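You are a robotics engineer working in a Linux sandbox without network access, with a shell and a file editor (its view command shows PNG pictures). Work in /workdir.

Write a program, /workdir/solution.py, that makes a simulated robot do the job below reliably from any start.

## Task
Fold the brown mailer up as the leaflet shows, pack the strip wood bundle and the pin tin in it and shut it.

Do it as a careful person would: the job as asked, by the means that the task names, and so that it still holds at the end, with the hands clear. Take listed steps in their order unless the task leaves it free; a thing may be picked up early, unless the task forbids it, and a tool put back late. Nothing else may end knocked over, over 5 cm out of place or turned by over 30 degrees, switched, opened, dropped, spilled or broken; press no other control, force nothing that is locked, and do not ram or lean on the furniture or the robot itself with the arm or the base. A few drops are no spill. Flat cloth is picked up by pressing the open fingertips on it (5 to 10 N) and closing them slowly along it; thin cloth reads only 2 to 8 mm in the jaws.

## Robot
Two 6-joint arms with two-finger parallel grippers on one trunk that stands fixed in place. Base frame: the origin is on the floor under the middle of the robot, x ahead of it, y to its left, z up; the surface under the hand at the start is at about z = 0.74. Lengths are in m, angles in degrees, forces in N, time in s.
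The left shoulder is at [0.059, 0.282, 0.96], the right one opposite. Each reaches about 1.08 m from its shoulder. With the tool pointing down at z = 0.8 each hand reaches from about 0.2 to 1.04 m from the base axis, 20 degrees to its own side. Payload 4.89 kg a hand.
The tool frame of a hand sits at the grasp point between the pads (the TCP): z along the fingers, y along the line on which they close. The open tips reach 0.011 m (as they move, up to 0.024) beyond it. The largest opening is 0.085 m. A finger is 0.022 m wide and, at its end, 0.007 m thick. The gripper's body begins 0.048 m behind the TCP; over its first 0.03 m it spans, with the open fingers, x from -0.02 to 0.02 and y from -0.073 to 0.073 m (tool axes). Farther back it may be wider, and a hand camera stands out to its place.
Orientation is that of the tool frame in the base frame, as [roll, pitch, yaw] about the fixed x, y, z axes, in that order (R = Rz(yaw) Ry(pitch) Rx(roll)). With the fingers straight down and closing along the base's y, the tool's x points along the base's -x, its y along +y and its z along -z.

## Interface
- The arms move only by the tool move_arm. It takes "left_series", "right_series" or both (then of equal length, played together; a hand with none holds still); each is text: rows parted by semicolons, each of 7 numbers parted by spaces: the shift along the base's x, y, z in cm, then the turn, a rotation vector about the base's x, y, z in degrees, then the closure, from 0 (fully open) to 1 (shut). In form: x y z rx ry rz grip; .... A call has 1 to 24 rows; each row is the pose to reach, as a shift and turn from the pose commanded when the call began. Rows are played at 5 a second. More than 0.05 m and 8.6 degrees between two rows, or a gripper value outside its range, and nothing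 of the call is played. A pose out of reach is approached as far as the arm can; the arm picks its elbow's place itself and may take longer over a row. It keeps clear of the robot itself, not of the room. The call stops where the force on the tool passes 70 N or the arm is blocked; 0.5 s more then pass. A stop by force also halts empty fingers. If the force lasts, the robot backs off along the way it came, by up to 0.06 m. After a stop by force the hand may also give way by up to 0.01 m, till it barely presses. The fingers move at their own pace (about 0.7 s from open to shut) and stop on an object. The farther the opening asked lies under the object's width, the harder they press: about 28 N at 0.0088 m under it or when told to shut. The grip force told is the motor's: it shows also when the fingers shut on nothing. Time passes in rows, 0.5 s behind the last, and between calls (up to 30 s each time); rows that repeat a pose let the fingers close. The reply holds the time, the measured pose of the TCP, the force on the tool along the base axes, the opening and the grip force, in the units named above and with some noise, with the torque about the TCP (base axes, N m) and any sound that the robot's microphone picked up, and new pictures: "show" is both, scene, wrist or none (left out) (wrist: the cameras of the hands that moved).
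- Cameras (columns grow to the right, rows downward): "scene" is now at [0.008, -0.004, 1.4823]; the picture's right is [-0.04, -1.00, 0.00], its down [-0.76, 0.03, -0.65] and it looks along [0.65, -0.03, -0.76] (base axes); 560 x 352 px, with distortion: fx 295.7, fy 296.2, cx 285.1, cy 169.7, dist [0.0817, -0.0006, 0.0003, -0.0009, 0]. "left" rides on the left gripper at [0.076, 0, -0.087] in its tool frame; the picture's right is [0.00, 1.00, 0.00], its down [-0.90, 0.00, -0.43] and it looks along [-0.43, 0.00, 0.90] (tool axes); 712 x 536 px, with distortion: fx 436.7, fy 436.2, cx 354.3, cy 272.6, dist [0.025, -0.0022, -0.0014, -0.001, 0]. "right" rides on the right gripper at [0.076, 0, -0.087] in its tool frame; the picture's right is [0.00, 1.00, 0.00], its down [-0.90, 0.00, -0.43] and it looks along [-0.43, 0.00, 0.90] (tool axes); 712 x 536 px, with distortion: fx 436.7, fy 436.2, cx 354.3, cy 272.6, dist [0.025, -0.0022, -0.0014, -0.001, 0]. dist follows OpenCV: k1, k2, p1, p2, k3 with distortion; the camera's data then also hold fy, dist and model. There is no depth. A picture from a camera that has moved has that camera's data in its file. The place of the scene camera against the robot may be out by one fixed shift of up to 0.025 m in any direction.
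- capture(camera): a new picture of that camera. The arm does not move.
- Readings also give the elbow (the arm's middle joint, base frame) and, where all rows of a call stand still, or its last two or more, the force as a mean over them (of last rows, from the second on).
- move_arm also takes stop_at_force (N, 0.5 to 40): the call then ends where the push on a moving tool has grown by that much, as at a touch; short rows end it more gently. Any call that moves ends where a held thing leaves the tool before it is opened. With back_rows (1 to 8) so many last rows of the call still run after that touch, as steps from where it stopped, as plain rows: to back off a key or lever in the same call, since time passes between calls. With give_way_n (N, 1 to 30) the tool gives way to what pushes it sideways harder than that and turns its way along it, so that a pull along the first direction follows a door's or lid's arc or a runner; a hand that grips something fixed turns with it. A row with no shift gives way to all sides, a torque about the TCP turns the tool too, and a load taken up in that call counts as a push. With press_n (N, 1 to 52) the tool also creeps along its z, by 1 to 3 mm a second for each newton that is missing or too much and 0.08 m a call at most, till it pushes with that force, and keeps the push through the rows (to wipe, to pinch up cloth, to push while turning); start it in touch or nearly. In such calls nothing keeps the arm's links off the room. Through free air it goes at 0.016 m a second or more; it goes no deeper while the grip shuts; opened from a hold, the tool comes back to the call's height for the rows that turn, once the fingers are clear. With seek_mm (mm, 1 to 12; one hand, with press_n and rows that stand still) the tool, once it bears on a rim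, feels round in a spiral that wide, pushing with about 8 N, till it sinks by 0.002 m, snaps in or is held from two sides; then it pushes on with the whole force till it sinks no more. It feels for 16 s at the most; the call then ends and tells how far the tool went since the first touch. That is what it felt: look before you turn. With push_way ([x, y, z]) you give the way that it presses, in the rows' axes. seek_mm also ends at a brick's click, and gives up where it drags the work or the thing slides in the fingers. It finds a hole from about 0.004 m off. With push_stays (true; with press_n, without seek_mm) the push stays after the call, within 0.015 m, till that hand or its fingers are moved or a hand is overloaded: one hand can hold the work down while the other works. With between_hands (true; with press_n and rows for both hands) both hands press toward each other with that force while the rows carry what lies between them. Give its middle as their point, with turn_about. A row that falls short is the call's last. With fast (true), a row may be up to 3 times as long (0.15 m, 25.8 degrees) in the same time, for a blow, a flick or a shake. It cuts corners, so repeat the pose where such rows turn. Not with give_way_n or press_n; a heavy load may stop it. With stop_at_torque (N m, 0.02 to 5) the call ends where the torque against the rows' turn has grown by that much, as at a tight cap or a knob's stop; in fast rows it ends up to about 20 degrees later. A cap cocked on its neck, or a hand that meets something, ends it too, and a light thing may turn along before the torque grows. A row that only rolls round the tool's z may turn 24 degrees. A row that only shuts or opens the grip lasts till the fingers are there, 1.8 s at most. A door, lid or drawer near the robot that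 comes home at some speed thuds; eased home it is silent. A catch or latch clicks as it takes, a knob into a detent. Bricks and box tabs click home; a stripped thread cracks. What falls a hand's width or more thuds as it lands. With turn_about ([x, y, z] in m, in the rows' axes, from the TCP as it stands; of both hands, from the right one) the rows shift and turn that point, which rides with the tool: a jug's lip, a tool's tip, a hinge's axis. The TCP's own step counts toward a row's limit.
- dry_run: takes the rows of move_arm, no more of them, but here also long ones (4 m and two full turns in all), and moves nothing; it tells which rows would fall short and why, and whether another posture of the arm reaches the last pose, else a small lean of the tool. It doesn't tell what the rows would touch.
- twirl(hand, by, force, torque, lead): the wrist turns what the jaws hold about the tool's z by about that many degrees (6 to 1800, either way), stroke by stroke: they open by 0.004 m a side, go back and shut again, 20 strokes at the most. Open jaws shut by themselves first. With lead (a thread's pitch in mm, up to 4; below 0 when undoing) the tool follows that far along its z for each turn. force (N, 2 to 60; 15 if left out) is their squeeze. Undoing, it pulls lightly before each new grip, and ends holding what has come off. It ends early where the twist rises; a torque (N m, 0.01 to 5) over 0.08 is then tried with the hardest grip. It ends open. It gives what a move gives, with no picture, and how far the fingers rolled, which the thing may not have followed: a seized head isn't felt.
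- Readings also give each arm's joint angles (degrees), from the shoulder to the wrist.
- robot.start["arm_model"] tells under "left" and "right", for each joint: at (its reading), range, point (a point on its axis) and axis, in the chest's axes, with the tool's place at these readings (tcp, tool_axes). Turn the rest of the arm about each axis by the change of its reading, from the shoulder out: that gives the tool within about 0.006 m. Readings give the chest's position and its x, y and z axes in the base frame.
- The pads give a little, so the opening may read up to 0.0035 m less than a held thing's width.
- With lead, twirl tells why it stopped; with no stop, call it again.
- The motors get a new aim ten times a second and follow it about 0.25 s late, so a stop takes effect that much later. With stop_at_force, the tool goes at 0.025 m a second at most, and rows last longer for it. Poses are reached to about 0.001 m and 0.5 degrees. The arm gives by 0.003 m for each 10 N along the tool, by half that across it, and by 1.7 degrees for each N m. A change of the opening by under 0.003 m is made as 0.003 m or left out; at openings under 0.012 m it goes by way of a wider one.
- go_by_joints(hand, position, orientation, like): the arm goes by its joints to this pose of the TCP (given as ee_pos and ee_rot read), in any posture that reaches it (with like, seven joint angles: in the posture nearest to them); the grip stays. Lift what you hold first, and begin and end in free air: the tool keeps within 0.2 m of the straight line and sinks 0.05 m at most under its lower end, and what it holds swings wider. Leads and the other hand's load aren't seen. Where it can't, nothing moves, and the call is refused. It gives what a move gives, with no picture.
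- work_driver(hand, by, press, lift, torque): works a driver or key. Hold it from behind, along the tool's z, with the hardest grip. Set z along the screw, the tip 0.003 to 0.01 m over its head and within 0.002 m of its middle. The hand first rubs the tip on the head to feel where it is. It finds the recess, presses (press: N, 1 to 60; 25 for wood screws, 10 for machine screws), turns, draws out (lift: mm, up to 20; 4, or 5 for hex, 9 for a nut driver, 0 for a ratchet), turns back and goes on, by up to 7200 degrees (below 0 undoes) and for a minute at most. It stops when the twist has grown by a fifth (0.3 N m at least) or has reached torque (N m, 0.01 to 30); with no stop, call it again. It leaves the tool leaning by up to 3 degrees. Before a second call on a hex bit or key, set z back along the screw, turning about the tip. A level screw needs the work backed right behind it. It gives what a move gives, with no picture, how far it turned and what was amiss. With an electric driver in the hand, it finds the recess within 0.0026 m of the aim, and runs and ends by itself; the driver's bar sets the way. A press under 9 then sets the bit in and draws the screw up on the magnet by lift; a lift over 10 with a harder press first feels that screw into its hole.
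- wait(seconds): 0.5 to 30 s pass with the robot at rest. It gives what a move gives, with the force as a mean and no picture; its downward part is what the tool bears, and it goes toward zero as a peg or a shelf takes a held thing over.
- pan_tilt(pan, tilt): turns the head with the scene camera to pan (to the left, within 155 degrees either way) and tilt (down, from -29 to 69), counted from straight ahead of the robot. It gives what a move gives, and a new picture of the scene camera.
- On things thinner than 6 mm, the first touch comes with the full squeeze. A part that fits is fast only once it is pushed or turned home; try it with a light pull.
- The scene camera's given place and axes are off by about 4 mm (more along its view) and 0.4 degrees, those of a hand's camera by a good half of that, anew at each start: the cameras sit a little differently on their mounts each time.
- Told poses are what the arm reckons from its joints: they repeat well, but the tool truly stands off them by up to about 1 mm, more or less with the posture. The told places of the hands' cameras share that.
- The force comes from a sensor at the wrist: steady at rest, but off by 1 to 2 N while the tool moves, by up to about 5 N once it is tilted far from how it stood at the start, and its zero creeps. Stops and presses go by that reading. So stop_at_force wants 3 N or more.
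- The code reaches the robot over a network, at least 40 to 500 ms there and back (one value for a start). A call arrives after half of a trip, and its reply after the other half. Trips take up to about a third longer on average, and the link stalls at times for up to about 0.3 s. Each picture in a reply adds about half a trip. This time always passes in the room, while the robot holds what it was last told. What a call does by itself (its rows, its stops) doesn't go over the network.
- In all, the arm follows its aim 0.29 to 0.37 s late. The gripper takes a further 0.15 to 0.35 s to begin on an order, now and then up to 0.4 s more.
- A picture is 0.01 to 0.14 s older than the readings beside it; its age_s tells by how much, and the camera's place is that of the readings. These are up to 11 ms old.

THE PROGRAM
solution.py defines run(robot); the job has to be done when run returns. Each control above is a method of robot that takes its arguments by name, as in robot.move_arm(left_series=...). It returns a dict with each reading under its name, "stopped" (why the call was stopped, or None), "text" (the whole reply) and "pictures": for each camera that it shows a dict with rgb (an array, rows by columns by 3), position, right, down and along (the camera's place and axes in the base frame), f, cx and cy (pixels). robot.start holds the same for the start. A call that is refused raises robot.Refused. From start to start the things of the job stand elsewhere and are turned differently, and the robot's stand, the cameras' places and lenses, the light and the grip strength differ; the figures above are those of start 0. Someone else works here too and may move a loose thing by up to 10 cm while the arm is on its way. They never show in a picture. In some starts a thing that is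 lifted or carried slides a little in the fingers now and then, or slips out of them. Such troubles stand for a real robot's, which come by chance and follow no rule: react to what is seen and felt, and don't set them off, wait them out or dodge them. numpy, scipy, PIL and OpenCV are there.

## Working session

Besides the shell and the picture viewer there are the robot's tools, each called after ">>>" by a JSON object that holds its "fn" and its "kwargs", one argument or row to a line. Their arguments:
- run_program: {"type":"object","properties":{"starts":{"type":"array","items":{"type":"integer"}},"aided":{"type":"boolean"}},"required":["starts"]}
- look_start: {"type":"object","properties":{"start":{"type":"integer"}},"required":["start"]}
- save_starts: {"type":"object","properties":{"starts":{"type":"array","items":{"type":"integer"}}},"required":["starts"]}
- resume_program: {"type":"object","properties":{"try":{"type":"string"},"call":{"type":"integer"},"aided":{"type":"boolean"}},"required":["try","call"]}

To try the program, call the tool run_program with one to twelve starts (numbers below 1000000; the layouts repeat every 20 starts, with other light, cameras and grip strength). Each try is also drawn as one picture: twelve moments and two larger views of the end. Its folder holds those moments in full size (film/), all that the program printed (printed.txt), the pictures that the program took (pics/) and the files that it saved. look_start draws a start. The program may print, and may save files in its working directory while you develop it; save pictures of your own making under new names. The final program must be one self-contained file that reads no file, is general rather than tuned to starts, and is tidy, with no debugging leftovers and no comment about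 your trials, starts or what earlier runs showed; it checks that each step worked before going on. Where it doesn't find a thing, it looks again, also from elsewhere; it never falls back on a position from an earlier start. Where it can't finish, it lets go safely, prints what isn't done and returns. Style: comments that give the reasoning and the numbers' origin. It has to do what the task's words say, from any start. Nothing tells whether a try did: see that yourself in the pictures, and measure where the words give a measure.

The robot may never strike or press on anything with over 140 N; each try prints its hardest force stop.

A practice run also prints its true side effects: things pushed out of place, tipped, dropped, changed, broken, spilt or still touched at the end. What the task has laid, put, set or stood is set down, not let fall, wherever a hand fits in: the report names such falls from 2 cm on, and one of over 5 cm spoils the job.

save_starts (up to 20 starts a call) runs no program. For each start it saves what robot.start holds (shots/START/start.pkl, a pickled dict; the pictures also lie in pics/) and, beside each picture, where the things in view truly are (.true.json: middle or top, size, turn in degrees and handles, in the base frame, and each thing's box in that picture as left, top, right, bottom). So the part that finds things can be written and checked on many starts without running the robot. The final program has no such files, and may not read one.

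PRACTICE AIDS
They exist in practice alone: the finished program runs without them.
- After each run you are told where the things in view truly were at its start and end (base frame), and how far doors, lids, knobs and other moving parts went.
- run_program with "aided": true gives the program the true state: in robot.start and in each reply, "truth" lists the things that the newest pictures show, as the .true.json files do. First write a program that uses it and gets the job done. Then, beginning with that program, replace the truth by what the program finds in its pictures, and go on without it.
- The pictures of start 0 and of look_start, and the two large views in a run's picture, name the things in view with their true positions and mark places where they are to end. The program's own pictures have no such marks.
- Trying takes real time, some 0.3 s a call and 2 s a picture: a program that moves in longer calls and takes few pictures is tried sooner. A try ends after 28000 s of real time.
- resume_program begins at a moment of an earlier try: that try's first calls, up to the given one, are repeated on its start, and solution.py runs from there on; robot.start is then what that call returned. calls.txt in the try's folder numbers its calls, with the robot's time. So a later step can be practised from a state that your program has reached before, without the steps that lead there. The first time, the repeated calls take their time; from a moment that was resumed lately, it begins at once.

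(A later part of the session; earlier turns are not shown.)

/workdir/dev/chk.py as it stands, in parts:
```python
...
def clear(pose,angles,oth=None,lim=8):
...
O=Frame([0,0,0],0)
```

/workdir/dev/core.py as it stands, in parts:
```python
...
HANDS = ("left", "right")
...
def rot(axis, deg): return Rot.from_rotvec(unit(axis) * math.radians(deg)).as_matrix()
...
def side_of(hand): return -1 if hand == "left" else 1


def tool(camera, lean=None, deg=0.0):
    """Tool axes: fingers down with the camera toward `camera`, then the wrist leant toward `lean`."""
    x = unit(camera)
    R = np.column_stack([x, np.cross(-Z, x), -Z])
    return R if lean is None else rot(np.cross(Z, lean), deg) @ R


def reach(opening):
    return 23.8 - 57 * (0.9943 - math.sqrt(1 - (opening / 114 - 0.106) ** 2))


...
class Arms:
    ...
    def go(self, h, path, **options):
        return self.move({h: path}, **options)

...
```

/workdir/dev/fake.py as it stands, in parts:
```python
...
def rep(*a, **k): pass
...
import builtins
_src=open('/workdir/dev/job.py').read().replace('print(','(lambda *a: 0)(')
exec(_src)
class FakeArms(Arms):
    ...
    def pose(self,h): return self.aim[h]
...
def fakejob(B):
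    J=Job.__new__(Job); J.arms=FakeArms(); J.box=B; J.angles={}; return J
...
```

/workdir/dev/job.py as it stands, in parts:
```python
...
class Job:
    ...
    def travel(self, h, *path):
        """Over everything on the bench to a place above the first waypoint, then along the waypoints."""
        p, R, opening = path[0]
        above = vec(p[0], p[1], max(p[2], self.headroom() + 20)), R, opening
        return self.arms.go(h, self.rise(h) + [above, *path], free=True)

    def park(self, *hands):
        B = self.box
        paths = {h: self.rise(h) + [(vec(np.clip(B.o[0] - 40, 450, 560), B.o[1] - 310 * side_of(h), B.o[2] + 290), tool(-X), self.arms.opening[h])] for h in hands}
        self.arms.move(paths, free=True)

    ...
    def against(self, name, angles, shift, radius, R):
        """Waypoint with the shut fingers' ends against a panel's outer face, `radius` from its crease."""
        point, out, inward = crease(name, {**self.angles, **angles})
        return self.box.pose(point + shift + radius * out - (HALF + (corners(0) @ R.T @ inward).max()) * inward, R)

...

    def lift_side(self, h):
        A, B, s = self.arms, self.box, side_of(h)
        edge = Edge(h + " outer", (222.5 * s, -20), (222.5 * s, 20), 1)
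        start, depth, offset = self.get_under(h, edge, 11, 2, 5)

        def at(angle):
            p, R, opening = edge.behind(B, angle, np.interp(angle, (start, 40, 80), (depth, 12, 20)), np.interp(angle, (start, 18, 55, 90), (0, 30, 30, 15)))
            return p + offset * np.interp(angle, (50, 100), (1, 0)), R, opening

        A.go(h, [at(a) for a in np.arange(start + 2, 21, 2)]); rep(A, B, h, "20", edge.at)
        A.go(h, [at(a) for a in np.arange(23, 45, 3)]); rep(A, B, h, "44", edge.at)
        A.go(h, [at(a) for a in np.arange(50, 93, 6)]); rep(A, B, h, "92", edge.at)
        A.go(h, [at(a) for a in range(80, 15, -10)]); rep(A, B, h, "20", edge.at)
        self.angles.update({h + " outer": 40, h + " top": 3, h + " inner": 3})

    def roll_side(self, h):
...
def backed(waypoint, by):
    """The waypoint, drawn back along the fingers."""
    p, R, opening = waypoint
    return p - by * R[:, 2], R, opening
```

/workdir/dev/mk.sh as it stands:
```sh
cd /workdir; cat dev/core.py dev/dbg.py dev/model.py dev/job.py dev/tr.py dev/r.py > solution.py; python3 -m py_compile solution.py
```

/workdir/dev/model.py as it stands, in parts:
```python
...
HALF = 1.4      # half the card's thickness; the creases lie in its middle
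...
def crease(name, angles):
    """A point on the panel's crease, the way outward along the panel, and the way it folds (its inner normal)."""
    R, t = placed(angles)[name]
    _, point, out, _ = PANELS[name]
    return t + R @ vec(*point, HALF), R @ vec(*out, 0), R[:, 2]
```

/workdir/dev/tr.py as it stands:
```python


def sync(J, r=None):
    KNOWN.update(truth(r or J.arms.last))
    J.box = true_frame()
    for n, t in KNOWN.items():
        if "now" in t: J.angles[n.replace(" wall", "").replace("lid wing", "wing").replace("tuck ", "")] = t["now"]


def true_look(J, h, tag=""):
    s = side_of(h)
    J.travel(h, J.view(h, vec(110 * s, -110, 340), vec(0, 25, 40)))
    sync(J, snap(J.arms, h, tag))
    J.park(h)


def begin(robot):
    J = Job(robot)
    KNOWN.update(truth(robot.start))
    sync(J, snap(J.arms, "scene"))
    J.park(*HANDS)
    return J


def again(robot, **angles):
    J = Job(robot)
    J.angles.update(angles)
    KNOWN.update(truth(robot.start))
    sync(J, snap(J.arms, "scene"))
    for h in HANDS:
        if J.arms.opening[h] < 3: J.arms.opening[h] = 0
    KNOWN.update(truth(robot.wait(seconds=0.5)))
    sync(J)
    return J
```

>>> {"fn": "resume_program", "kwargs": {
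  "try": "024_start4",
  "call": 86,
  "aided": true
}}

```text
start 4: the program ran to its end; ended at 258 s after 13 calls; force stops 0; side effects: mailer is still touched; picture: runs/025_start4/film.png
truly, at the start (base frame, m): brown mailer middle [0.635, -0.137, 0.741], turned -92.0 degrees; strip wood bundle middle [0.724, 0.182, 0.749], turned 26.0 degrees; brown mailer inside top [0.639, -0.137, 0.743], turned -92.0 degrees; pin tin middle [0.698, -0.461, 0.749], turned -95.0 degrees; brown mailer left inner wall middle [0.643, 0.056, 0.741], turned to -0.0 degrees (shut 90.0, open 0.0); brown mailer left wall top middle [0.641, 0.023, 0.741], turned to -0.0 degrees (shut 90.0, open 0.0); brown mailer left outer wall middle [0.64, -0.011, 0.741], turned to -0.0 degrees (shut 90.0, open 0.0); brown mailer left back ear middle [0.72, -0.025, 0.741], turned to 0.0 degrees (shut 90.0, open 0.0); brown mailer left front ear middle [0.559, -0.019, 0.741], turned to -0.0 degrees (shut 90.0, open 0.0); brown mailer right inner wall middle [0.628, -0.33, 0.741], turned to -0.0 degrees (shut 90.0, open 0.0); brown mailer right wall top middle [0.63, -0.298, 0.741], turned to -0.0 degrees (shut 90.0, open 0.0); brown mailer right outer wall middle [0.631, -0.264, 0.741], turned to -0.0 degrees (shut 90.0, open 0.0); brown mailer left lid wing middle [0.802, -0.037, 0.741], turned to 0.0 degrees (shut 90.0, open 0.0); brown mailer right front ear middle [0.551, -0.249, 0.741], turned to -0.0 degrees (shut 90.0, open 0.0); brown mailer right back ear middle [0.712, -0.255, 0.741], turned to 0.0 degrees (shut 90.0, open 0.0); brown mailer back wall middle [0.718, -0.14, 0.741], turned to -0.0 degrees (shut 90.0, open 0.0)
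truly, at the end (base frame, m): brown mailer middle [0.639, -0.138, 0.741], turned -91.0 degrees; strip wood bundle middle [0.724, 0.182, 0.749], turned 26.0 degrees; brown mailer inside top [0.643, -0.138, 0.743], turned -91.0 degrees; pin tin middle [0.698, -0.461, 0.749], turned -95.0 degrees; brown mailer right front ear middle [0.601, -0.233, 0.775], turned to 82.5 degrees (shut 90.0, open 0.0); brown mailer right back ear middle [0.678, -0.233, 0.777], turned to 84.1 degrees (shut 90.0, open 0.0); brown mailer front wall middle [0.581, -0.137, 0.771], turned to 77.2 degrees (shut 90.0, open 0.0); brown mailer right outer wall middle [0.637, -0.265, 0.742], turned to 0.0 degrees (shut 90.0, open 0.0); brown mailer back wall middle [0.701, -0.139, 0.77], turned to 68.8 degrees (shut 90.0, open 0.0); brown mailer right wall top middle [0.636, -0.298, 0.742], turned to -0.0 degrees (shut 90.0, open 0.0); brown mailer lid middle [0.754, -0.14, 0.826], turned to -34.6 degrees (shut 90.0, open 0.0); brown mailer right lid wing middle [0.751, -0.247, 0.828], turned to 3.2 degrees (shut 90.0, open 0.0); brown mailer right inner wall middle [0.636, -0.331, 0.742], turned to -0.0 degrees (shut 90.0, open 0.0); brown mailer left front ear middle [0.604, -0.043, 0.775], turned to 85.3 degrees (shut 90.0, open 0.0); brown mailer left back ear middle [0.682, -0.043, 0.777], turned to 81.3 degrees (shut 90.0, open 0.0); brown mailer left outer wall middle [0.641, -0.023, 0.766], turned to 51.5 degrees (shut 90.0, open 0.0)
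truly, parts that move: brown mailer left inner wall turns from 90 (shut) to 0 (open) degrees: -0 at the start, -0 to 114.7 on the way, 108.9 at the end; brown mailer left wall top turns from 90 (shut) to 0 (open) degrees: -0 at the start, -0 to 62.4 on the way, 50.7 at the end; brown mailer left outer wall turns from 90 (shut) to 0 (open) degrees: -0 at the start, -0 to 94 on the way, 51.5 at the end; brown mailer left back ear turns from 90 (shut) to 0 (open) degrees: 0 at the start, -38 to 157.4 on the way, 81.3 at the end; brown mailer left front ear turns from 90 (shut) to 0 (open) degrees: -0 at the start, -39.4 to 164.7 on the way, 85.3 at the end; brown mailer right inner wall turns from 90 (shut) to 0 (open) degrees: -0 at the start, -0 to -0 on the way, -0 at the end; brown mailer right wall top turns from 90 (shut) to 0 (open) degrees: -0 at the start, -0 to -0 on the way, -0 at the end; brown mailer right outer wall turns from 90 (shut) to 0 (open) degrees: -0 at the start, -0 to -0 on the way, 0 at the end
  SNAP  scene BW=71 FW=77 LBE=81 LFE=85 LOW=40 LID=-35 RBE=84 RFE=82 RLW=3 | [0.639, -0.138, 0.741] -91.0 t0
start   l -249.1 -6.0 64.6 F -0.0 0.1 0.0 BW=71 FW=77 LIW=1 LOW=40 LWT=1
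up      l -102.8 -6.2 107.8 F -1.8 -0.5 0.0 BW=71 FW=77 LBE=102 LFE=107 LIW=13 LOW=94 LWT=18
90      l -77.3 -5.8 68.8 F -1.3 -0.8 1.9 BW=71 FW=77 LBE=106 LFE=107 LIW=21 LOW=94 LWT=62
132     l -76.4 -6.0 35.2 F 0.6 0.5 2.1 BW=70 FW=77 LBE=100 LFE=100 LIW=69 LOW=92 LWT=62
168     l -86.8 -6.0 25.0 F 1.3 -0.8 9.1 BW=69 FW=77 LBE=89 LFE=89 LIW=106 LOW=89 LWT=55
180     l -89.4 -6.0 23.0 F 4.9 -0.4 6.2 BW=69 FW=77 LBE=89 LFE=89 LIW=115 LOW=90 LWT=55
16.0 16.6
open    l -89.0 -6.3 23.8 F 1.3 0.5 2.3 BW=69 FW=77 LBE=89 LFE=89 LIW=109 LOW=89 LWT=51
[]
  SNAP  left BW=69 FW=77 LBE=81 LFE=85 LOW=52 LID=-35 RBE=84 RFE=82 RLW=3 | [0.639, -0.138, 0.741] -91.0 t0
```

```bash
cd /workdir && grep -n capture runs/024_start4/calls.txt; python3 - <<'EOF'
s=open('/workdir/dev/job.py').read()
a=s.index('    def lift_side(self')
new='''    def stand_walls(self, h):
        A, B, s = self.arms, self.box, side_of(h)
        R = tool(-s * U, s * U, 52)
        for wall in ("back", "front"):
            def at(angle, u=76):
                return self.against(wall, {wall: angle}, u * s * U, 32, R)
            self.travel(h, backed(at(58, 120), 50), at(58, 120), at(58)) if wall == "back" else A.go(h, [backed(at(58, 120), 20), at(58, 120), at(58)])
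            A.go(h, [at(a) for a in (70, 80, 88, 94, 94)]); rep(A, B, h, wall)
            A.go(h, [at(a) for a in (91, 88, 85, 82, 79, 76, 70, 60)] + [at(58, 120), backed(at(58, 120), 20)]); rep(A, B, h, "left")

'''
s=s[:a]+new+s[a:]
open('/workdir/dev/job.py','w').write(s)
EOF
cat > tmp/c3.py <<'EOF'
exec(open('/workdir/dev/fake.py').read())
J=fakejob(O); J.angles={'front':77,'back':71,'lid':-35,**{h+' '+w+' ear':83 for h in HANDS for w in ('front','back')}}
R=tool(-U,U,52)
for wall in ('back','front'):
  for a,u in ((58,120),(58,76),(75,76),(94,76)):
    print(wall,a,u,clear(J.against(wall,{wall:a},u*U,32,R),{**J.angles,wall:max(a,70)},lim=10))
EOF
python3 tmp/c3.py
cat > dev/r.py <<'EOF'

def run(robot):
    global WATCH
    J = again(robot, front=77, back=71, lid=-35)
    J.arms.opening["right"] = 0
    WATCH = ("left", "front wall", "back wall")
    J.stand_walls("left")
    J.lift_side("left")
    J.roll_side("left")
    print([l for l in J.arms.last["text"].split("\n") if "sound" in l])
    J.park("left")
    true_look(J, "left")
EOF
sh dev/mk.sh
```

```text
1:1 0.1 s capture
44:44 111.6 s capture
46:46 114.9 s capture
70:70 190.7 s capture
85:85 227.6 s capture
back 58 120 
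back 58 76 back:fing2,link3 | right back ear:fing2,link3 | right wing:fing9,link-0,knuckle-2,palm-7
back 75 76 back:tip6,fing-3,link6 | lid:fing8 | right back ear:fing-3,link5 | right wing:fing2,link-2,knuckle-1,palm-10
back 94 76 back:tip6,fing0,link8 | lid:fing5 | right back ear:tip8,fing0,link10 | right wing:fing-1,link-7,knuckle-1,palm-8
front 58 120 
front 58 76 front:fing2,link3 | right front ear:fing2,link3
front 75 76 front:tip6,fing-3,link6 | right front ear:fing-3,link5
front 94 76 front:tip6,fing0,link8 | right front ear:tip8,fing0,link10
```

```bash
cd /workdir && cat > tmp/c3.py <<'EOF'
exec(open('/workdir/dev/fake.py').read())
J=fakejob(O); J.angles={'front':77,'back':71,'lid':-35,**{h+' '+w+' ear':83 for h in HANDS for w in ('front','back')}}
for wall,k in (('back',1),('front',-1)):
  R=rot(Z,-22*k)@tool(-V,U,52)
  for a,u in ((55,116),(55,93),(72,93),(82,93),(94,93)):
    point,up,inward=crease(wall,{wall:a})
    print(wall,a,u,clear(O.pose(point+u*U+26*up-HALF*inward,R,0,(11*k,0,reach(0)-13)),{**J.angles,wall:max(a,70)},lim=12))
EOF
python3 tmp/c3.py
```

```text
back 55 116 floor7
back 55 93 back:tip10,fing1 | right back ear:tip11,fing1,link8 | right wing:link-1,palm12 | floor7
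back 72 93 base:fing12 | back:tip4,fing-3 | right outer:fing11 | right back ear:tip4,fing-3,link7 | right wing:link2 | floor11
back 82 93 base:fing10 | back:tip2,fing-2 | right outer:fing10 | right back ear:tip3,fing-2,link8 | right wing:link-3,palm6
back 94 93 base:tip12,fing10 | back:tip0,fing-1,link11 | right outer:fing10 | right back ear:tip1,fing-1,link8 | right wing:link-8,knuckle7,palm-5
front 55 116 floor7
front 55 93 front:tip10,fing1 | right front ear:tip11,fing1,link8 | floor7
front 72 93 base:fing12 | front:tip4,fing-3 | right outer:fing11 | right front ear:tip4,fing-3,link7 | floor11
front 82 93 base:fing10 | front:tip2,fing-2 | right outer:fing10 | right front ear:tip3,fing-2,link8
front 94 93 base:tip12,fing10 | front:tip0,fing-1,link11 | right outer:fing10 | right front ear:tip1,fing-1,link8
```

```bash
cd /workdir && python3 - <<'EOF'
s=open('/workdir/dev/job.py').read()
a=s.index('    def stand_walls(self'); b=s.index('    def lift_side(self')
new='''    def stand_wall(self, h, wall):
        A, B, s = self.arms, self.box, side_of(h)
        k = 1 if wall == "back" else -1
        R = rot(Z, -s * np.interp(k, (-1, 1), (-10, 36))) @ tool(-V, s * U, 52)

        def at(angle, u=93):
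            point, up, inward = crease(wall, {wall: angle})
            return B.pose(point + u * s * U + 28 * up - HALF * inward, R, 0, (11 * k, 0, reach(0) - 13))

        self.travel(h, backed(at(58, 118), 60), at(58, 118), at(58))
        A.go(h, [at(a) for a in (70, 80, 88, 95, 95)]); rep(A, B, h, wall)
        A.go(h, [at(a) for a in (92, 89, 86, 83, 80, 77, 72, 62)] + [at(58, 118), backed(at(58, 118), 60)]); rep(A, B, h, "left")

'''
s=s[:a]+new+s[b:]
open('/workdir/dev/job.py','w').write(s)
EOF
sed -i 's/    J.stand_walls("left")/    J.stand_wall("left", "back"); J.stand_wall("left", "front")/' dev/r.py; sh dev/mk.sh; sed -i 's/-22\*k/-36*k/' tmp/c3.py; python3 tmp/c3.py | head -5
```

```text
back 55 116 floor7
back 55 93 back:tip11,fing1,link12 | right back ear:tip11,fing1,link5 | right wing:link6 | floor7
back 72 93 base:fing11 | back:tip4,fing-3 | right outer:fing11 | right back ear:tip5,fing-3,link4 | right wing:link10 | floor11
back 82 93 base:fing10 | back:tip3,fing-2 | right outer:fing10 | right back ear:tip3,fing-2,link5 | right wing:link3
back 94 93 base:tip12,fing10 | back:tip1,fing-1,link10 | right outer:fing10 | right back ear:tip1,fing-1,link5 | right wing:link-4,palm2
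```

>>> {"fn": "resume_program", "kwargs": {
  "try": "024_start4",
  "call": 71,
  "aided": true
}}

```text
start 4: the program ran to its end; ended at 267 s after 30 calls; force stops 0; side effects: mailer is still touched; picture: runs/026_start4/film.png
truly, at the start (base frame, m): brown mailer middle [0.635, -0.137, 0.741], turned -92.0 degrees; strip wood bundle middle [0.724, 0.182, 0.749], turned 26.0 degrees; brown mailer inside top [0.639, -0.137, 0.743], turned -92.0 degrees; pin tin middle [0.698, -0.461, 0.749], turned -95.0 degrees; brown mailer left inner wall middle [0.643, 0.056, 0.741], turned to -0.0 degrees (shut 90.0, open 0.0); brown mailer left wall top middle [0.641, 0.023, 0.741], turned to -0.0 degrees (shut 90.0, open 0.0); brown mailer left outer wall middle [0.64, -0.011, 0.741], turned to -0.0 degrees (shut 90.0, open 0.0); brown mailer left back ear middle [0.72, -0.025, 0.741], turned to 0.0 degrees (shut 90.0, open 0.0); brown mailer left front ear middle [0.559, -0.019, 0.741], turned to -0.0 degrees (shut 90.0, open 0.0); brown mailer right inner wall middle [0.628, -0.33, 0.741], turned to -0.0 degrees (shut 90.0, open 0.0); brown mailer right wall top middle [0.63, -0.298, 0.741], turned to -0.0 degrees (shut 90.0, open 0.0); brown mailer right outer wall middle [0.631, -0.264, 0.741], turned to -0.0 degrees (shut 90.0, open 0.0); brown mailer left lid wing middle [0.802, -0.037, 0.741], turned to 0.0 degrees (shut 90.0, open 0.0); brown mailer right front ear middle [0.551, -0.249, 0.741], turned to -0.0 degrees (shut 90.0, open 0.0); brown mailer right back ear middle [0.712, -0.255, 0.741], turned to 0.0 degrees (shut 90.0, open 0.0); brown mailer back wall middle [0.718, -0.14, 0.741], turned to -0.0 degrees (shut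 90.0, open 0.0)
truly, at the end (base frame, m): brown mailer middle [0.639, -0.138, 0.741], turned -91.0 degrees; strip wood bundle middle [0.724, 0.182, 0.749], turned 26.0 degrees; brown mailer inside top [0.643, -0.138, 0.743], turned -91.0 degrees; pin tin middle [0.698, -0.461, 0.749], turned -95.0 degrees; brown mailer right front ear middle [0.607, -0.233, 0.772], turned to 82.5 degrees (shut 90.0, open 0.0); brown mailer right back ear middle [0.674, -0.233, 0.775], turned to 84.1 degrees (shut 90.0, open 0.0); brown mailer front wall middle [0.586, -0.137, 0.772], turned to 86.8 degrees (shut 90.0, open 0.0); brown mailer right outer wall middle [0.637, -0.265, 0.742], turned to 0.0 degrees (shut 90.0, open 0.0); brown mailer back wall middle [0.697, -0.139, 0.771], turned to 76.9 degrees (shut 90.0, open 0.0); brown mailer right wall top middle [0.636, -0.298, 0.742], turned to -0.0 degrees (shut 90.0, open 0.0); brown mailer lid middle [0.742, -0.14, 0.833], turned to -36.4 degrees (shut 90.0, open 0.0); brown mailer right lid wing middle [0.74, -0.247, 0.834], turned to 3.2 degrees (shut 90.0, open 0.0); brown mailer right inner wall middle [0.635, -0.331, 0.742], turned to -0.0 degrees (shut 90.0, open 0.0); brown mailer left front ear middle [0.61, -0.043, 0.772], turned to 85.3 degrees (shut 90.0, open 0.0); brown mailer left outer wall middle [0.641, -0.023, 0.765], turned to 50.9 degrees (shut 90.0, open 0.0); brown mailer left inner wall middle [0.641, -0.028, 0.812], turned to 61.1 degrees (shut 90.0, open 0.0)
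truly, parts that move: brown mailer left inner wall turns from 90 (shut) to 0 (open) degrees: -0 at the start, -0 to 115.3 on the way, 61.1 at the end; brown mailer left wall top turns from 90 (shut) to 0 (open) degrees: -0 at the start, -0 to 67.9 on the way, 54.6 at the end; brown mailer left outer wall turns from 90 (shut) to 0 (open) degrees: -0 at the start, -0 to 90.4 on the way, 50.9 at the end; brown mailer left back ear turns from 90 (shut) to 0 (open) degrees: 0 at the start, -38 to 157.4 on the way, 81.4 at the end; brown mailer left front ear turns from 90 (shut) to 0 (open) degrees: -0 at the start, -39.4 to 164.7 on the way, 85.3 at the end; brown mailer right inner wall turns from 90 (shut) to 0 (open) degrees: -0 at the start, -0 to -0 on the way, -0 at the end; brown mailer right wall top turns from 90 (shut) to 0 (open) degrees: -0 at the start, -0 to -0 on the way, -0 at the end; brown mailer right outer wall turns from 90 (shut) to 0 (open) degrees: -0 at the start, -0 to -0 on the way, 0 at the end
  SNAP  scene BW=71 FW=77 LBE=81 LFE=85 LID=-35 RBE=84 RFE=82 RLW=3 | [0.638, -0.138, 0.741] -91.0 t0
back    l -92.0 67.6 21.0 F -4.0 4.7 0.0 BW=88 FW=77 LBE=81 LFE=85 LLW=-7
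left    l -154.2 54.9 53.1 F -0.9 -0.2 0.0 BW=76 FW=77 LBE=81 LFE=85 LLW=-1
front   l -84.6 -63.8 21.2 F -0.8 -1.8 0.3 BW=76 FW=93 LBE=81 LFE=85
left    l -155.8 -72.1 52.9 F -1.2 1.2 0.3 BW=76 FW=88 LBE=81 LFE=85
floor 1.2
edge    l -222.3 -26.5 0.5 F -5.8 -1.3 1.1 BW=76 FW=88
walked  l -220.3 0.5 2.7 F -3.3 0.6 -0.2 BW=76 FW=88 LFE=85 LIW=6 LOW=3 LWT=6
   angle 10.0 depth 20.2 offset [-0.1 -0.   1.2]
20      l -205.4 0.1 29.1 F -1.1 1.0 -0.9 BW=76 FW=88 LBE=81 LFE=85 LIW=8 LOW=12 LWT=8
44      l -180.7 -0.2 78.0 F -1.7 0.3 -0.7 BW=76 FW=88 LBE=81 LFE=85 LIW=8 LOW=36 LWT=9
92      l -92.5 -0.1 108.3 F -1.5 0.2 -0.4 BW=76 FW=87 LBE=89 LFE=89 LIW=6 LLW=-1 LOW=87 LWT=7
20      l -205.6 0.2 29.5 F -1.0 0.1 0.1 BW=76 FW=87 LBE=81 LFE=85 LIW=1 LOW=40 LWT=1
start   l -244.8 -5.9 67.2 F -0.2 -0.3 -0.3 BW=76 FW=87 LIW=1 LOW=40 LWT=1
up      l -102.5 -5.8 107.2 F -2.1 0.1 0.5 BW=76 FW=87 LBE=90 LFE=90 LIW=14 LLW=-1 LOW=90 LWT=24
90      l -77.4 -6.2 68.0 F -0.9 0.6 1.6 BW=76 FW=87 LBE=94 LFE=90 LIW=33 LLW=-1 LOW=90 LWT=56
132     l -76.2 -6.0 34.1 F 0.4 0.3 2.2 BW=76 FW=87 LBE=94 LFE=89 LIW=64 LLW=-1 LOW=90 LWT=68
168     l -86.9 -5.7 23.5 F -1.2 -1.3 8.9 BW=76 FW=87 LBE=90 LFE=89 LIW=103 LLW=-1 LOW=89 LWT=61
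180     l -90.7 -5.5 21.0 F 2.9 -0.4 5.2 BW=76 FW=87 LBE=90 LFE=90 LIW=115 LLW=-1 LOW=90 LWT=60
12.5 11.4
open    l -90.4 -5.6 22.2 F 1.4 -0.8 0.7 BW=77 FW=87 LBE=89 LFE=89 LIW=108 LLW=-1 LOW=89 LWT=55
[]
  SNAP  left BW=77 FW=87 LBE=81 LFE=85 LOW=51 LID=-36 RBE=84 RFE=82 RLW=3 | [0.639, -0.138, 0.741] -91.0 t0
```

```bash
cd /workdir; ls; ls dev; cat dev/mk.sh; wc -l dev/*.py
```

```text
__pycache__
dev
pics
runs
shots
solution.py
start0
tmp
base.py
chk.py
core.py
dbg.py
exp.py
fake.py
job.py
mk.sh
model.py
mont.py
r.py
s1.py
s1h.py
t1.py
t2.py
t3.py
t4.py
tr.py
vis.py
cd /workdir; cat dev/core.py dev/dbg.py dev/model.py dev/job.py dev/tr.py dev/r.py > solution.py; python3 -m py_compile solution.py
   72 dev/base.py
   82 dev/chk.py
  126 dev/core.py
   38 dev/dbg.py
   51 dev/exp.py
   48 dev/fake.py
  328 dev/job.py
   53 dev/model.py
   20 dev/mont.py
   12 dev/r.py
   83 dev/s1.py
   47 dev/s1h.py
   20 dev/t1.py
   25 dev/t2.py
   61 dev/t3.py
   39 dev/t4.py
   34 dev/tr.py
   19 dev/vis.py
 1158 total
```

```bash
cd /workdir; cat dev/core.py dev/dbg.py dev/model.py
```

```text
import math
import re

import cv2
import numpy as np
from scipy.spatial.transform import Rotation as Rot

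HANDS = ("left", "right")
X, Y, Z = np.eye(3)


def sin(deg): return math.sin(math.radians(deg))
def cos(deg): return math.cos(math.radians(deg))
def vec(*v): return np.array(v, float)
def unit(v): return np.asarray(v, float) / np.linalg.norm(v)
def rot(axis, deg): return Rot.from_rotvec(unit(axis) * math.radians(deg)).as_matrix()
def other(hand): return HANDS[hand == "left"]
def side_of(hand): return -1 if hand == "left" else 1


def tool(camera, lean=None, deg=0.0):
    """Tool axes: fingers down with the camera toward `camera`, then the wrist leant toward `lean`."""
    x = unit(camera)
    R = np.column_stack([x, np.cross(-Z, x), -Z])
    return R if lean is None else rot(np.cross(Z, lean), deg) @ R


def reach(opening):
    return 23.8 - 57 * (0.9943 - math.sqrt(1 - (opening / 114 - 0.106) ** 2))


class Frame:
    """A frame on the bench, lengths in mm."""
    def __init__(self, origin, yaw):
        self.o, self.yaw, self.R = np.array(origin, float), yaw, rot(Z, yaw)
    def out(self, q): return self.o + np.asarray(q, float) @ self.R.T
    def into(self, p): return (np.asarray(p, float) - self.o) @ self.R
    def pose(self, q, R, opening=0.0, at=None):
        """Waypoint that has the tool's point `at` (default: between the finger ends) at q."""
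        at = vec(0, 0, reach(opening)) if at is None else np.asarray(at, float)
        return self.out(q) - self.R @ R @ at, self.R @ R, opening


class Arms:
    def __init__(self, robot):
        self.robot = robot
        self.last = robot.start
        self.aim = {h: self.pose(h) for h in HANDS}
        self.opening = {h: min(85.0, self.gap(h)) for h in HANDS}
        self.carrying = False

    def pose(self, h):
        return 1000 * vec(*self.last[h + "_ee_pos"]), Rot.from_euler("xyz", self.last[h + "_ee_rot"], degrees=True).as_matrix()

    def point(self, h, at=None):
        p, R = self.pose(h)
        return p + R @ (vec(0, 0, reach(self.opening[h])) if at is None else np.asarray(at, float))

    def force(self, h): return vec(*self.last[h + "_contact_force"])
    def gap(self, h): return 1000 * self.last[h + "_opening"]
    def here(self, h, opening=None): return (*self.aim[h], self.opening[h] if opening is None else opening)
    def shifted(self, h, by): return (self.aim[h][0] + by, self.aim[h][1], self.opening[h])

    def rows(self, h, path, step, turn):
        p, R = self.aim[h]
        rows = []
        for q, S, opening in path:
            rv = Rot.from_matrix(S @ R.T).as_rotvec()
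            n = max(1, math.ceil(np.linalg.norm(q - p) / step - 1e-6), math.ceil(math.degrees(np.linalg.norm(rv)) / turn - 1e-6))
            rows += [(p + (q - p) * i / n, Rot.from_rotvec(rv * i / n).as_matrix() @ R, opening) for i in range(1, n + 1)]
            p, R = q, S
        return rows

    def play(self, plans, free, options):
        """One call of move_arm. Returns why it stopped, if it did."""
        series = {}
        for h, rows in plans.items():
            p0, R0 = self.aim[h]
            series[h + "_series"] = ";".join(
                " ".join("%.4f" % v for v in (*(p - p0) / 10, *Rot.from_matrix(R @ R0.T).as_rotvec(degrees=True), 1 - o / 85))
                for p, R, o in rows)
        self.last = self.robot.move_arm(**series, **options)
        stopped = self.last["stopped"] or ("out of reach" if "out of reach" in self.last["text"] else None)
        DEBUG_call(self, stopped, options, plans)
        for h, rows in plans.items():
            start = self.aim[h][0]
            p, R, self.opening[h] = rows[-1]
            now, turned = self.pose(h)
            if stopped and "row's line" in stopped and np.linalg.norm(p - start) > 0:
                way = unit(p - start)
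                p = start + way * np.dot(now - start, way)
            elif stopped:
                p, R = now, turned
            elif "press_n" in options:
                way = vec(*options["push_way"])
                give = 0.15 + 0.15 * np.dot(way, R[:, 2]) ** 2
                p = p + way * (np.dot(now - p, way) - give * np.dot(self.force(h), way))
            elif free:
                p, R = (p + now) / 2, Rot.from_rotvec(Rot.from_matrix(turned @ R.T).as_rotvec() / 2).as_matrix() @ R
            self.aim[h] = p, R
        return stopped

    def move(self, paths, step=40.0, turn=8.0, free=False, **options):
        while True:
            plans = {h: self.rows(h, path, step, turn) for h, path in paths.items()}
            n = max(len(rows) for rows in plans.values())
            plans = {h: rows + rows[-1:] * (n - len(rows)) for h, rows in plans.items()}
            done = min(n, 24)
            stopped = self.play({h: rows[:done] for h, rows in plans.items()}, free and done == n, options)
            if stopped and "left the tool" in stopped and not self.carrying:
                row = re.search(r"row (\d+)", stopped)
                done, stopped = (int(row.group(1)) if row else done) - 1, None
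            if stopped or done == n:
                return stopped
            crept = {h: self.aim[h][0] - rows[done - 1][0] if "press_n" in options and done else 0 for h, rows in plans.items()}
            paths = {h: [(p + crept[h], R, opening) for p, R, opening in rows[done:]] for h, rows in plans.items()}

    def go(self, h, path, **options):
        return self.move({h: path}, **options)

    def touch(self, h, way, most, force=3.0):
        stopped = self.go(h, [self.shifted(h, unit(way) * most)], step=1.5, stop_at_force=force)
        return stopped is not None

    def press(self, h, way, force, rows=4, **options):
        return self.go(h, [self.here(h)] * rows, press_n=force, push_way=[float(v) for v in unit(way)], **options)

import json, pickle
TRACE = []
def DEBUG_call(A, stopped, options, plans):
    TRACE.append((A.last["time_s"], plans, stopped, {h: (A.last[h + "_joint angles"]) for h in HANDS}))
    pickle.dump(TRACE, open("trace.pkl", "wb"))
    KNOWN.update(truth(A.last))
    if stopped and "limit" in stopped: raise SystemExit("FORCE STOP " + stopped[:90])
    if stopped and "stop_at_force" not in options: print("STOP", stopped[:75])
    for l in A.last["text"].split("\n"):
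        k = l.split(":")[0]
        if not (k.startswith(("left", "right", "time_s", "chest", "head", "stopped", "pictures", "truth", "stops so"))) and l.strip(): print("  TXT", l[:140])
        elif "short" in l: print("  TXT", l[:150])

def truth(r):
    t = r.get("truth", [])
    t = t.get("things", []) if isinstance(t, dict) else t
    return {x["name"].replace("brown mailer ", ""): x for x in t}

def short(n): return "".join(w[0] for w in n.split()).upper() if n != "lid" else "LID"
KNOWN = {}
def snap(A, cam, tag="", quiet=False):
    r = A.robot.capture(camera=cam)
    T = truth(r); KNOWN.update(T)
    s = " ".join("%s=%.0f" % (short(n), t["now"]) for n, t in sorted(T.items()) if "now" in t and abs(t["now"]) > 0.6)
    if "brown mailer" in T: s += " | %s %s t%s" % (T["brown mailer"]["centre"], T["brown mailer"]["yaw"], T["brown mailer"]["tilt"])
    if not quiet: print("  SNAP", tag, cam, s)
    return r

def true_frame():
    m = KNOWN["brown mailer"]
    return Frame([1000 * m["centre"][0], 1000 * m["centre"][1], 740], m["yaw"])

def hinges(r, only=None):
    return " ".join("%s=%.0f" % (short(n), t["now"]) for n, t in sorted(truth(r).items()) if "now" in t and abs(t["now"]) > 0.6 and (only is None or any(o in n for o in only)))
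WATCH = None
def rep(A, B, h, tag="", at=None):
    print("%-7s" % tag, h[0], "%.1f %.1f %.1f" % tuple(B.into(A.point(h, at))), "F %.1f %.1f %.1f" % tuple(A.force(h) @ B.R), hinges(A.last, WATCH))


# ---------------------------------------------------------------- the mailer
# Box frame: origin under the middle of the base, u to the right, v toward the lid, z up.
U, V = X, Y
HALF = 1.4      # half the card's thickness; the creases lie in its middle


def blank():
    """name: (parent, point on its crease, way outward, outline), all as the blank lies flat."""
    def whole(half):
        return half + [(-u, v) for u, v in reversed(half)]
    panels = {
        "base": (None, None, None, whole([(95.5, -51.5), (95.5, 51.5)])),
        "front": ("base", (0, -51.5), (0, -1), whole([(92.5, -112.3), (92.5, -51.5)])),
        "back": ("base", (0, 51.5), (0, 1), whole([(92.5, 51.5), (92.5, 112.3)])),
        "lid": ("back", (0, 112.3), (0, 1), whole([(84.5, 112.3), (84.5, 211.5)])),
        "flap": ("lid", (0, 211.5), (0, 1), whole([(80, 211.5), (80, 244.5), (73.5, 260), (58, 266.5)]))}
    for hand in HANDS:
        s = side_of(hand)
        parts = {
            "outer": ("base", 95.5, 0, [(95.5, -53), (156.5, -53), (156.5, 53), (95.5, 53)]),
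            "top": (hand + " outer", 156.5, 0, [(156.5, -49), (163.5, -49), (163.5, 49), (156.5, 49)]),
            "inner": (hand + " top", 163.5, 0, [(163.5, -49), (222.5, -46), (222.5, 46), (163.5, 49)]),
            "front ear": ("front", 92.5, -51.5, [(92.5, -110), (115, -110), (140, -94), (140, -54), (92.5, -54)]),
            "back ear": ("back", 92.5, 51.5, [(92.5, 54), (140, 54), (140, 94), (115, 110), (92.5, 110)]),
            "wing": ("lid", 84.5, 112.3, [(84.5, 114), (104, 120), (119.5, 132), (136.5, 159), (136.5, 187), (84.5, 205)])}
        for name, (parent, u, v, outline) in parts.items():
            panels[hand + " " + name] = (parent, (s * u, v), (s, 0), [(s * a, b) for a, b in outline[::s]])
    return panels


PANELS = blank()


def placed(angles):
    """Each panel's (R, t) that takes its flat points to the box frame."""
    poses = {}
    for name, (parent, point, out, _) in PANELS.items():
        if parent is None:
            poses[name] = np.eye(3), np.zeros(3)
        else:
            R, t = poses[parent]
            S, p = rot(np.cross(vec(*out, 0), Z), angles.get(name, 0.0)), vec(*point, HALF)
            poses[name] = R @ S, t + R @ (p - S @ p)
    return poses


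def crease(name, angles):
    """A point on the panel's crease, the way outward along the panel, and the way it folds (its inner normal)."""
    R, t = placed(angles)[name]
    _, point, out, _ = PANELS[name]
    return t + R @ vec(*point, HALF), R @ vec(*out, 0), R[:, 2]
```

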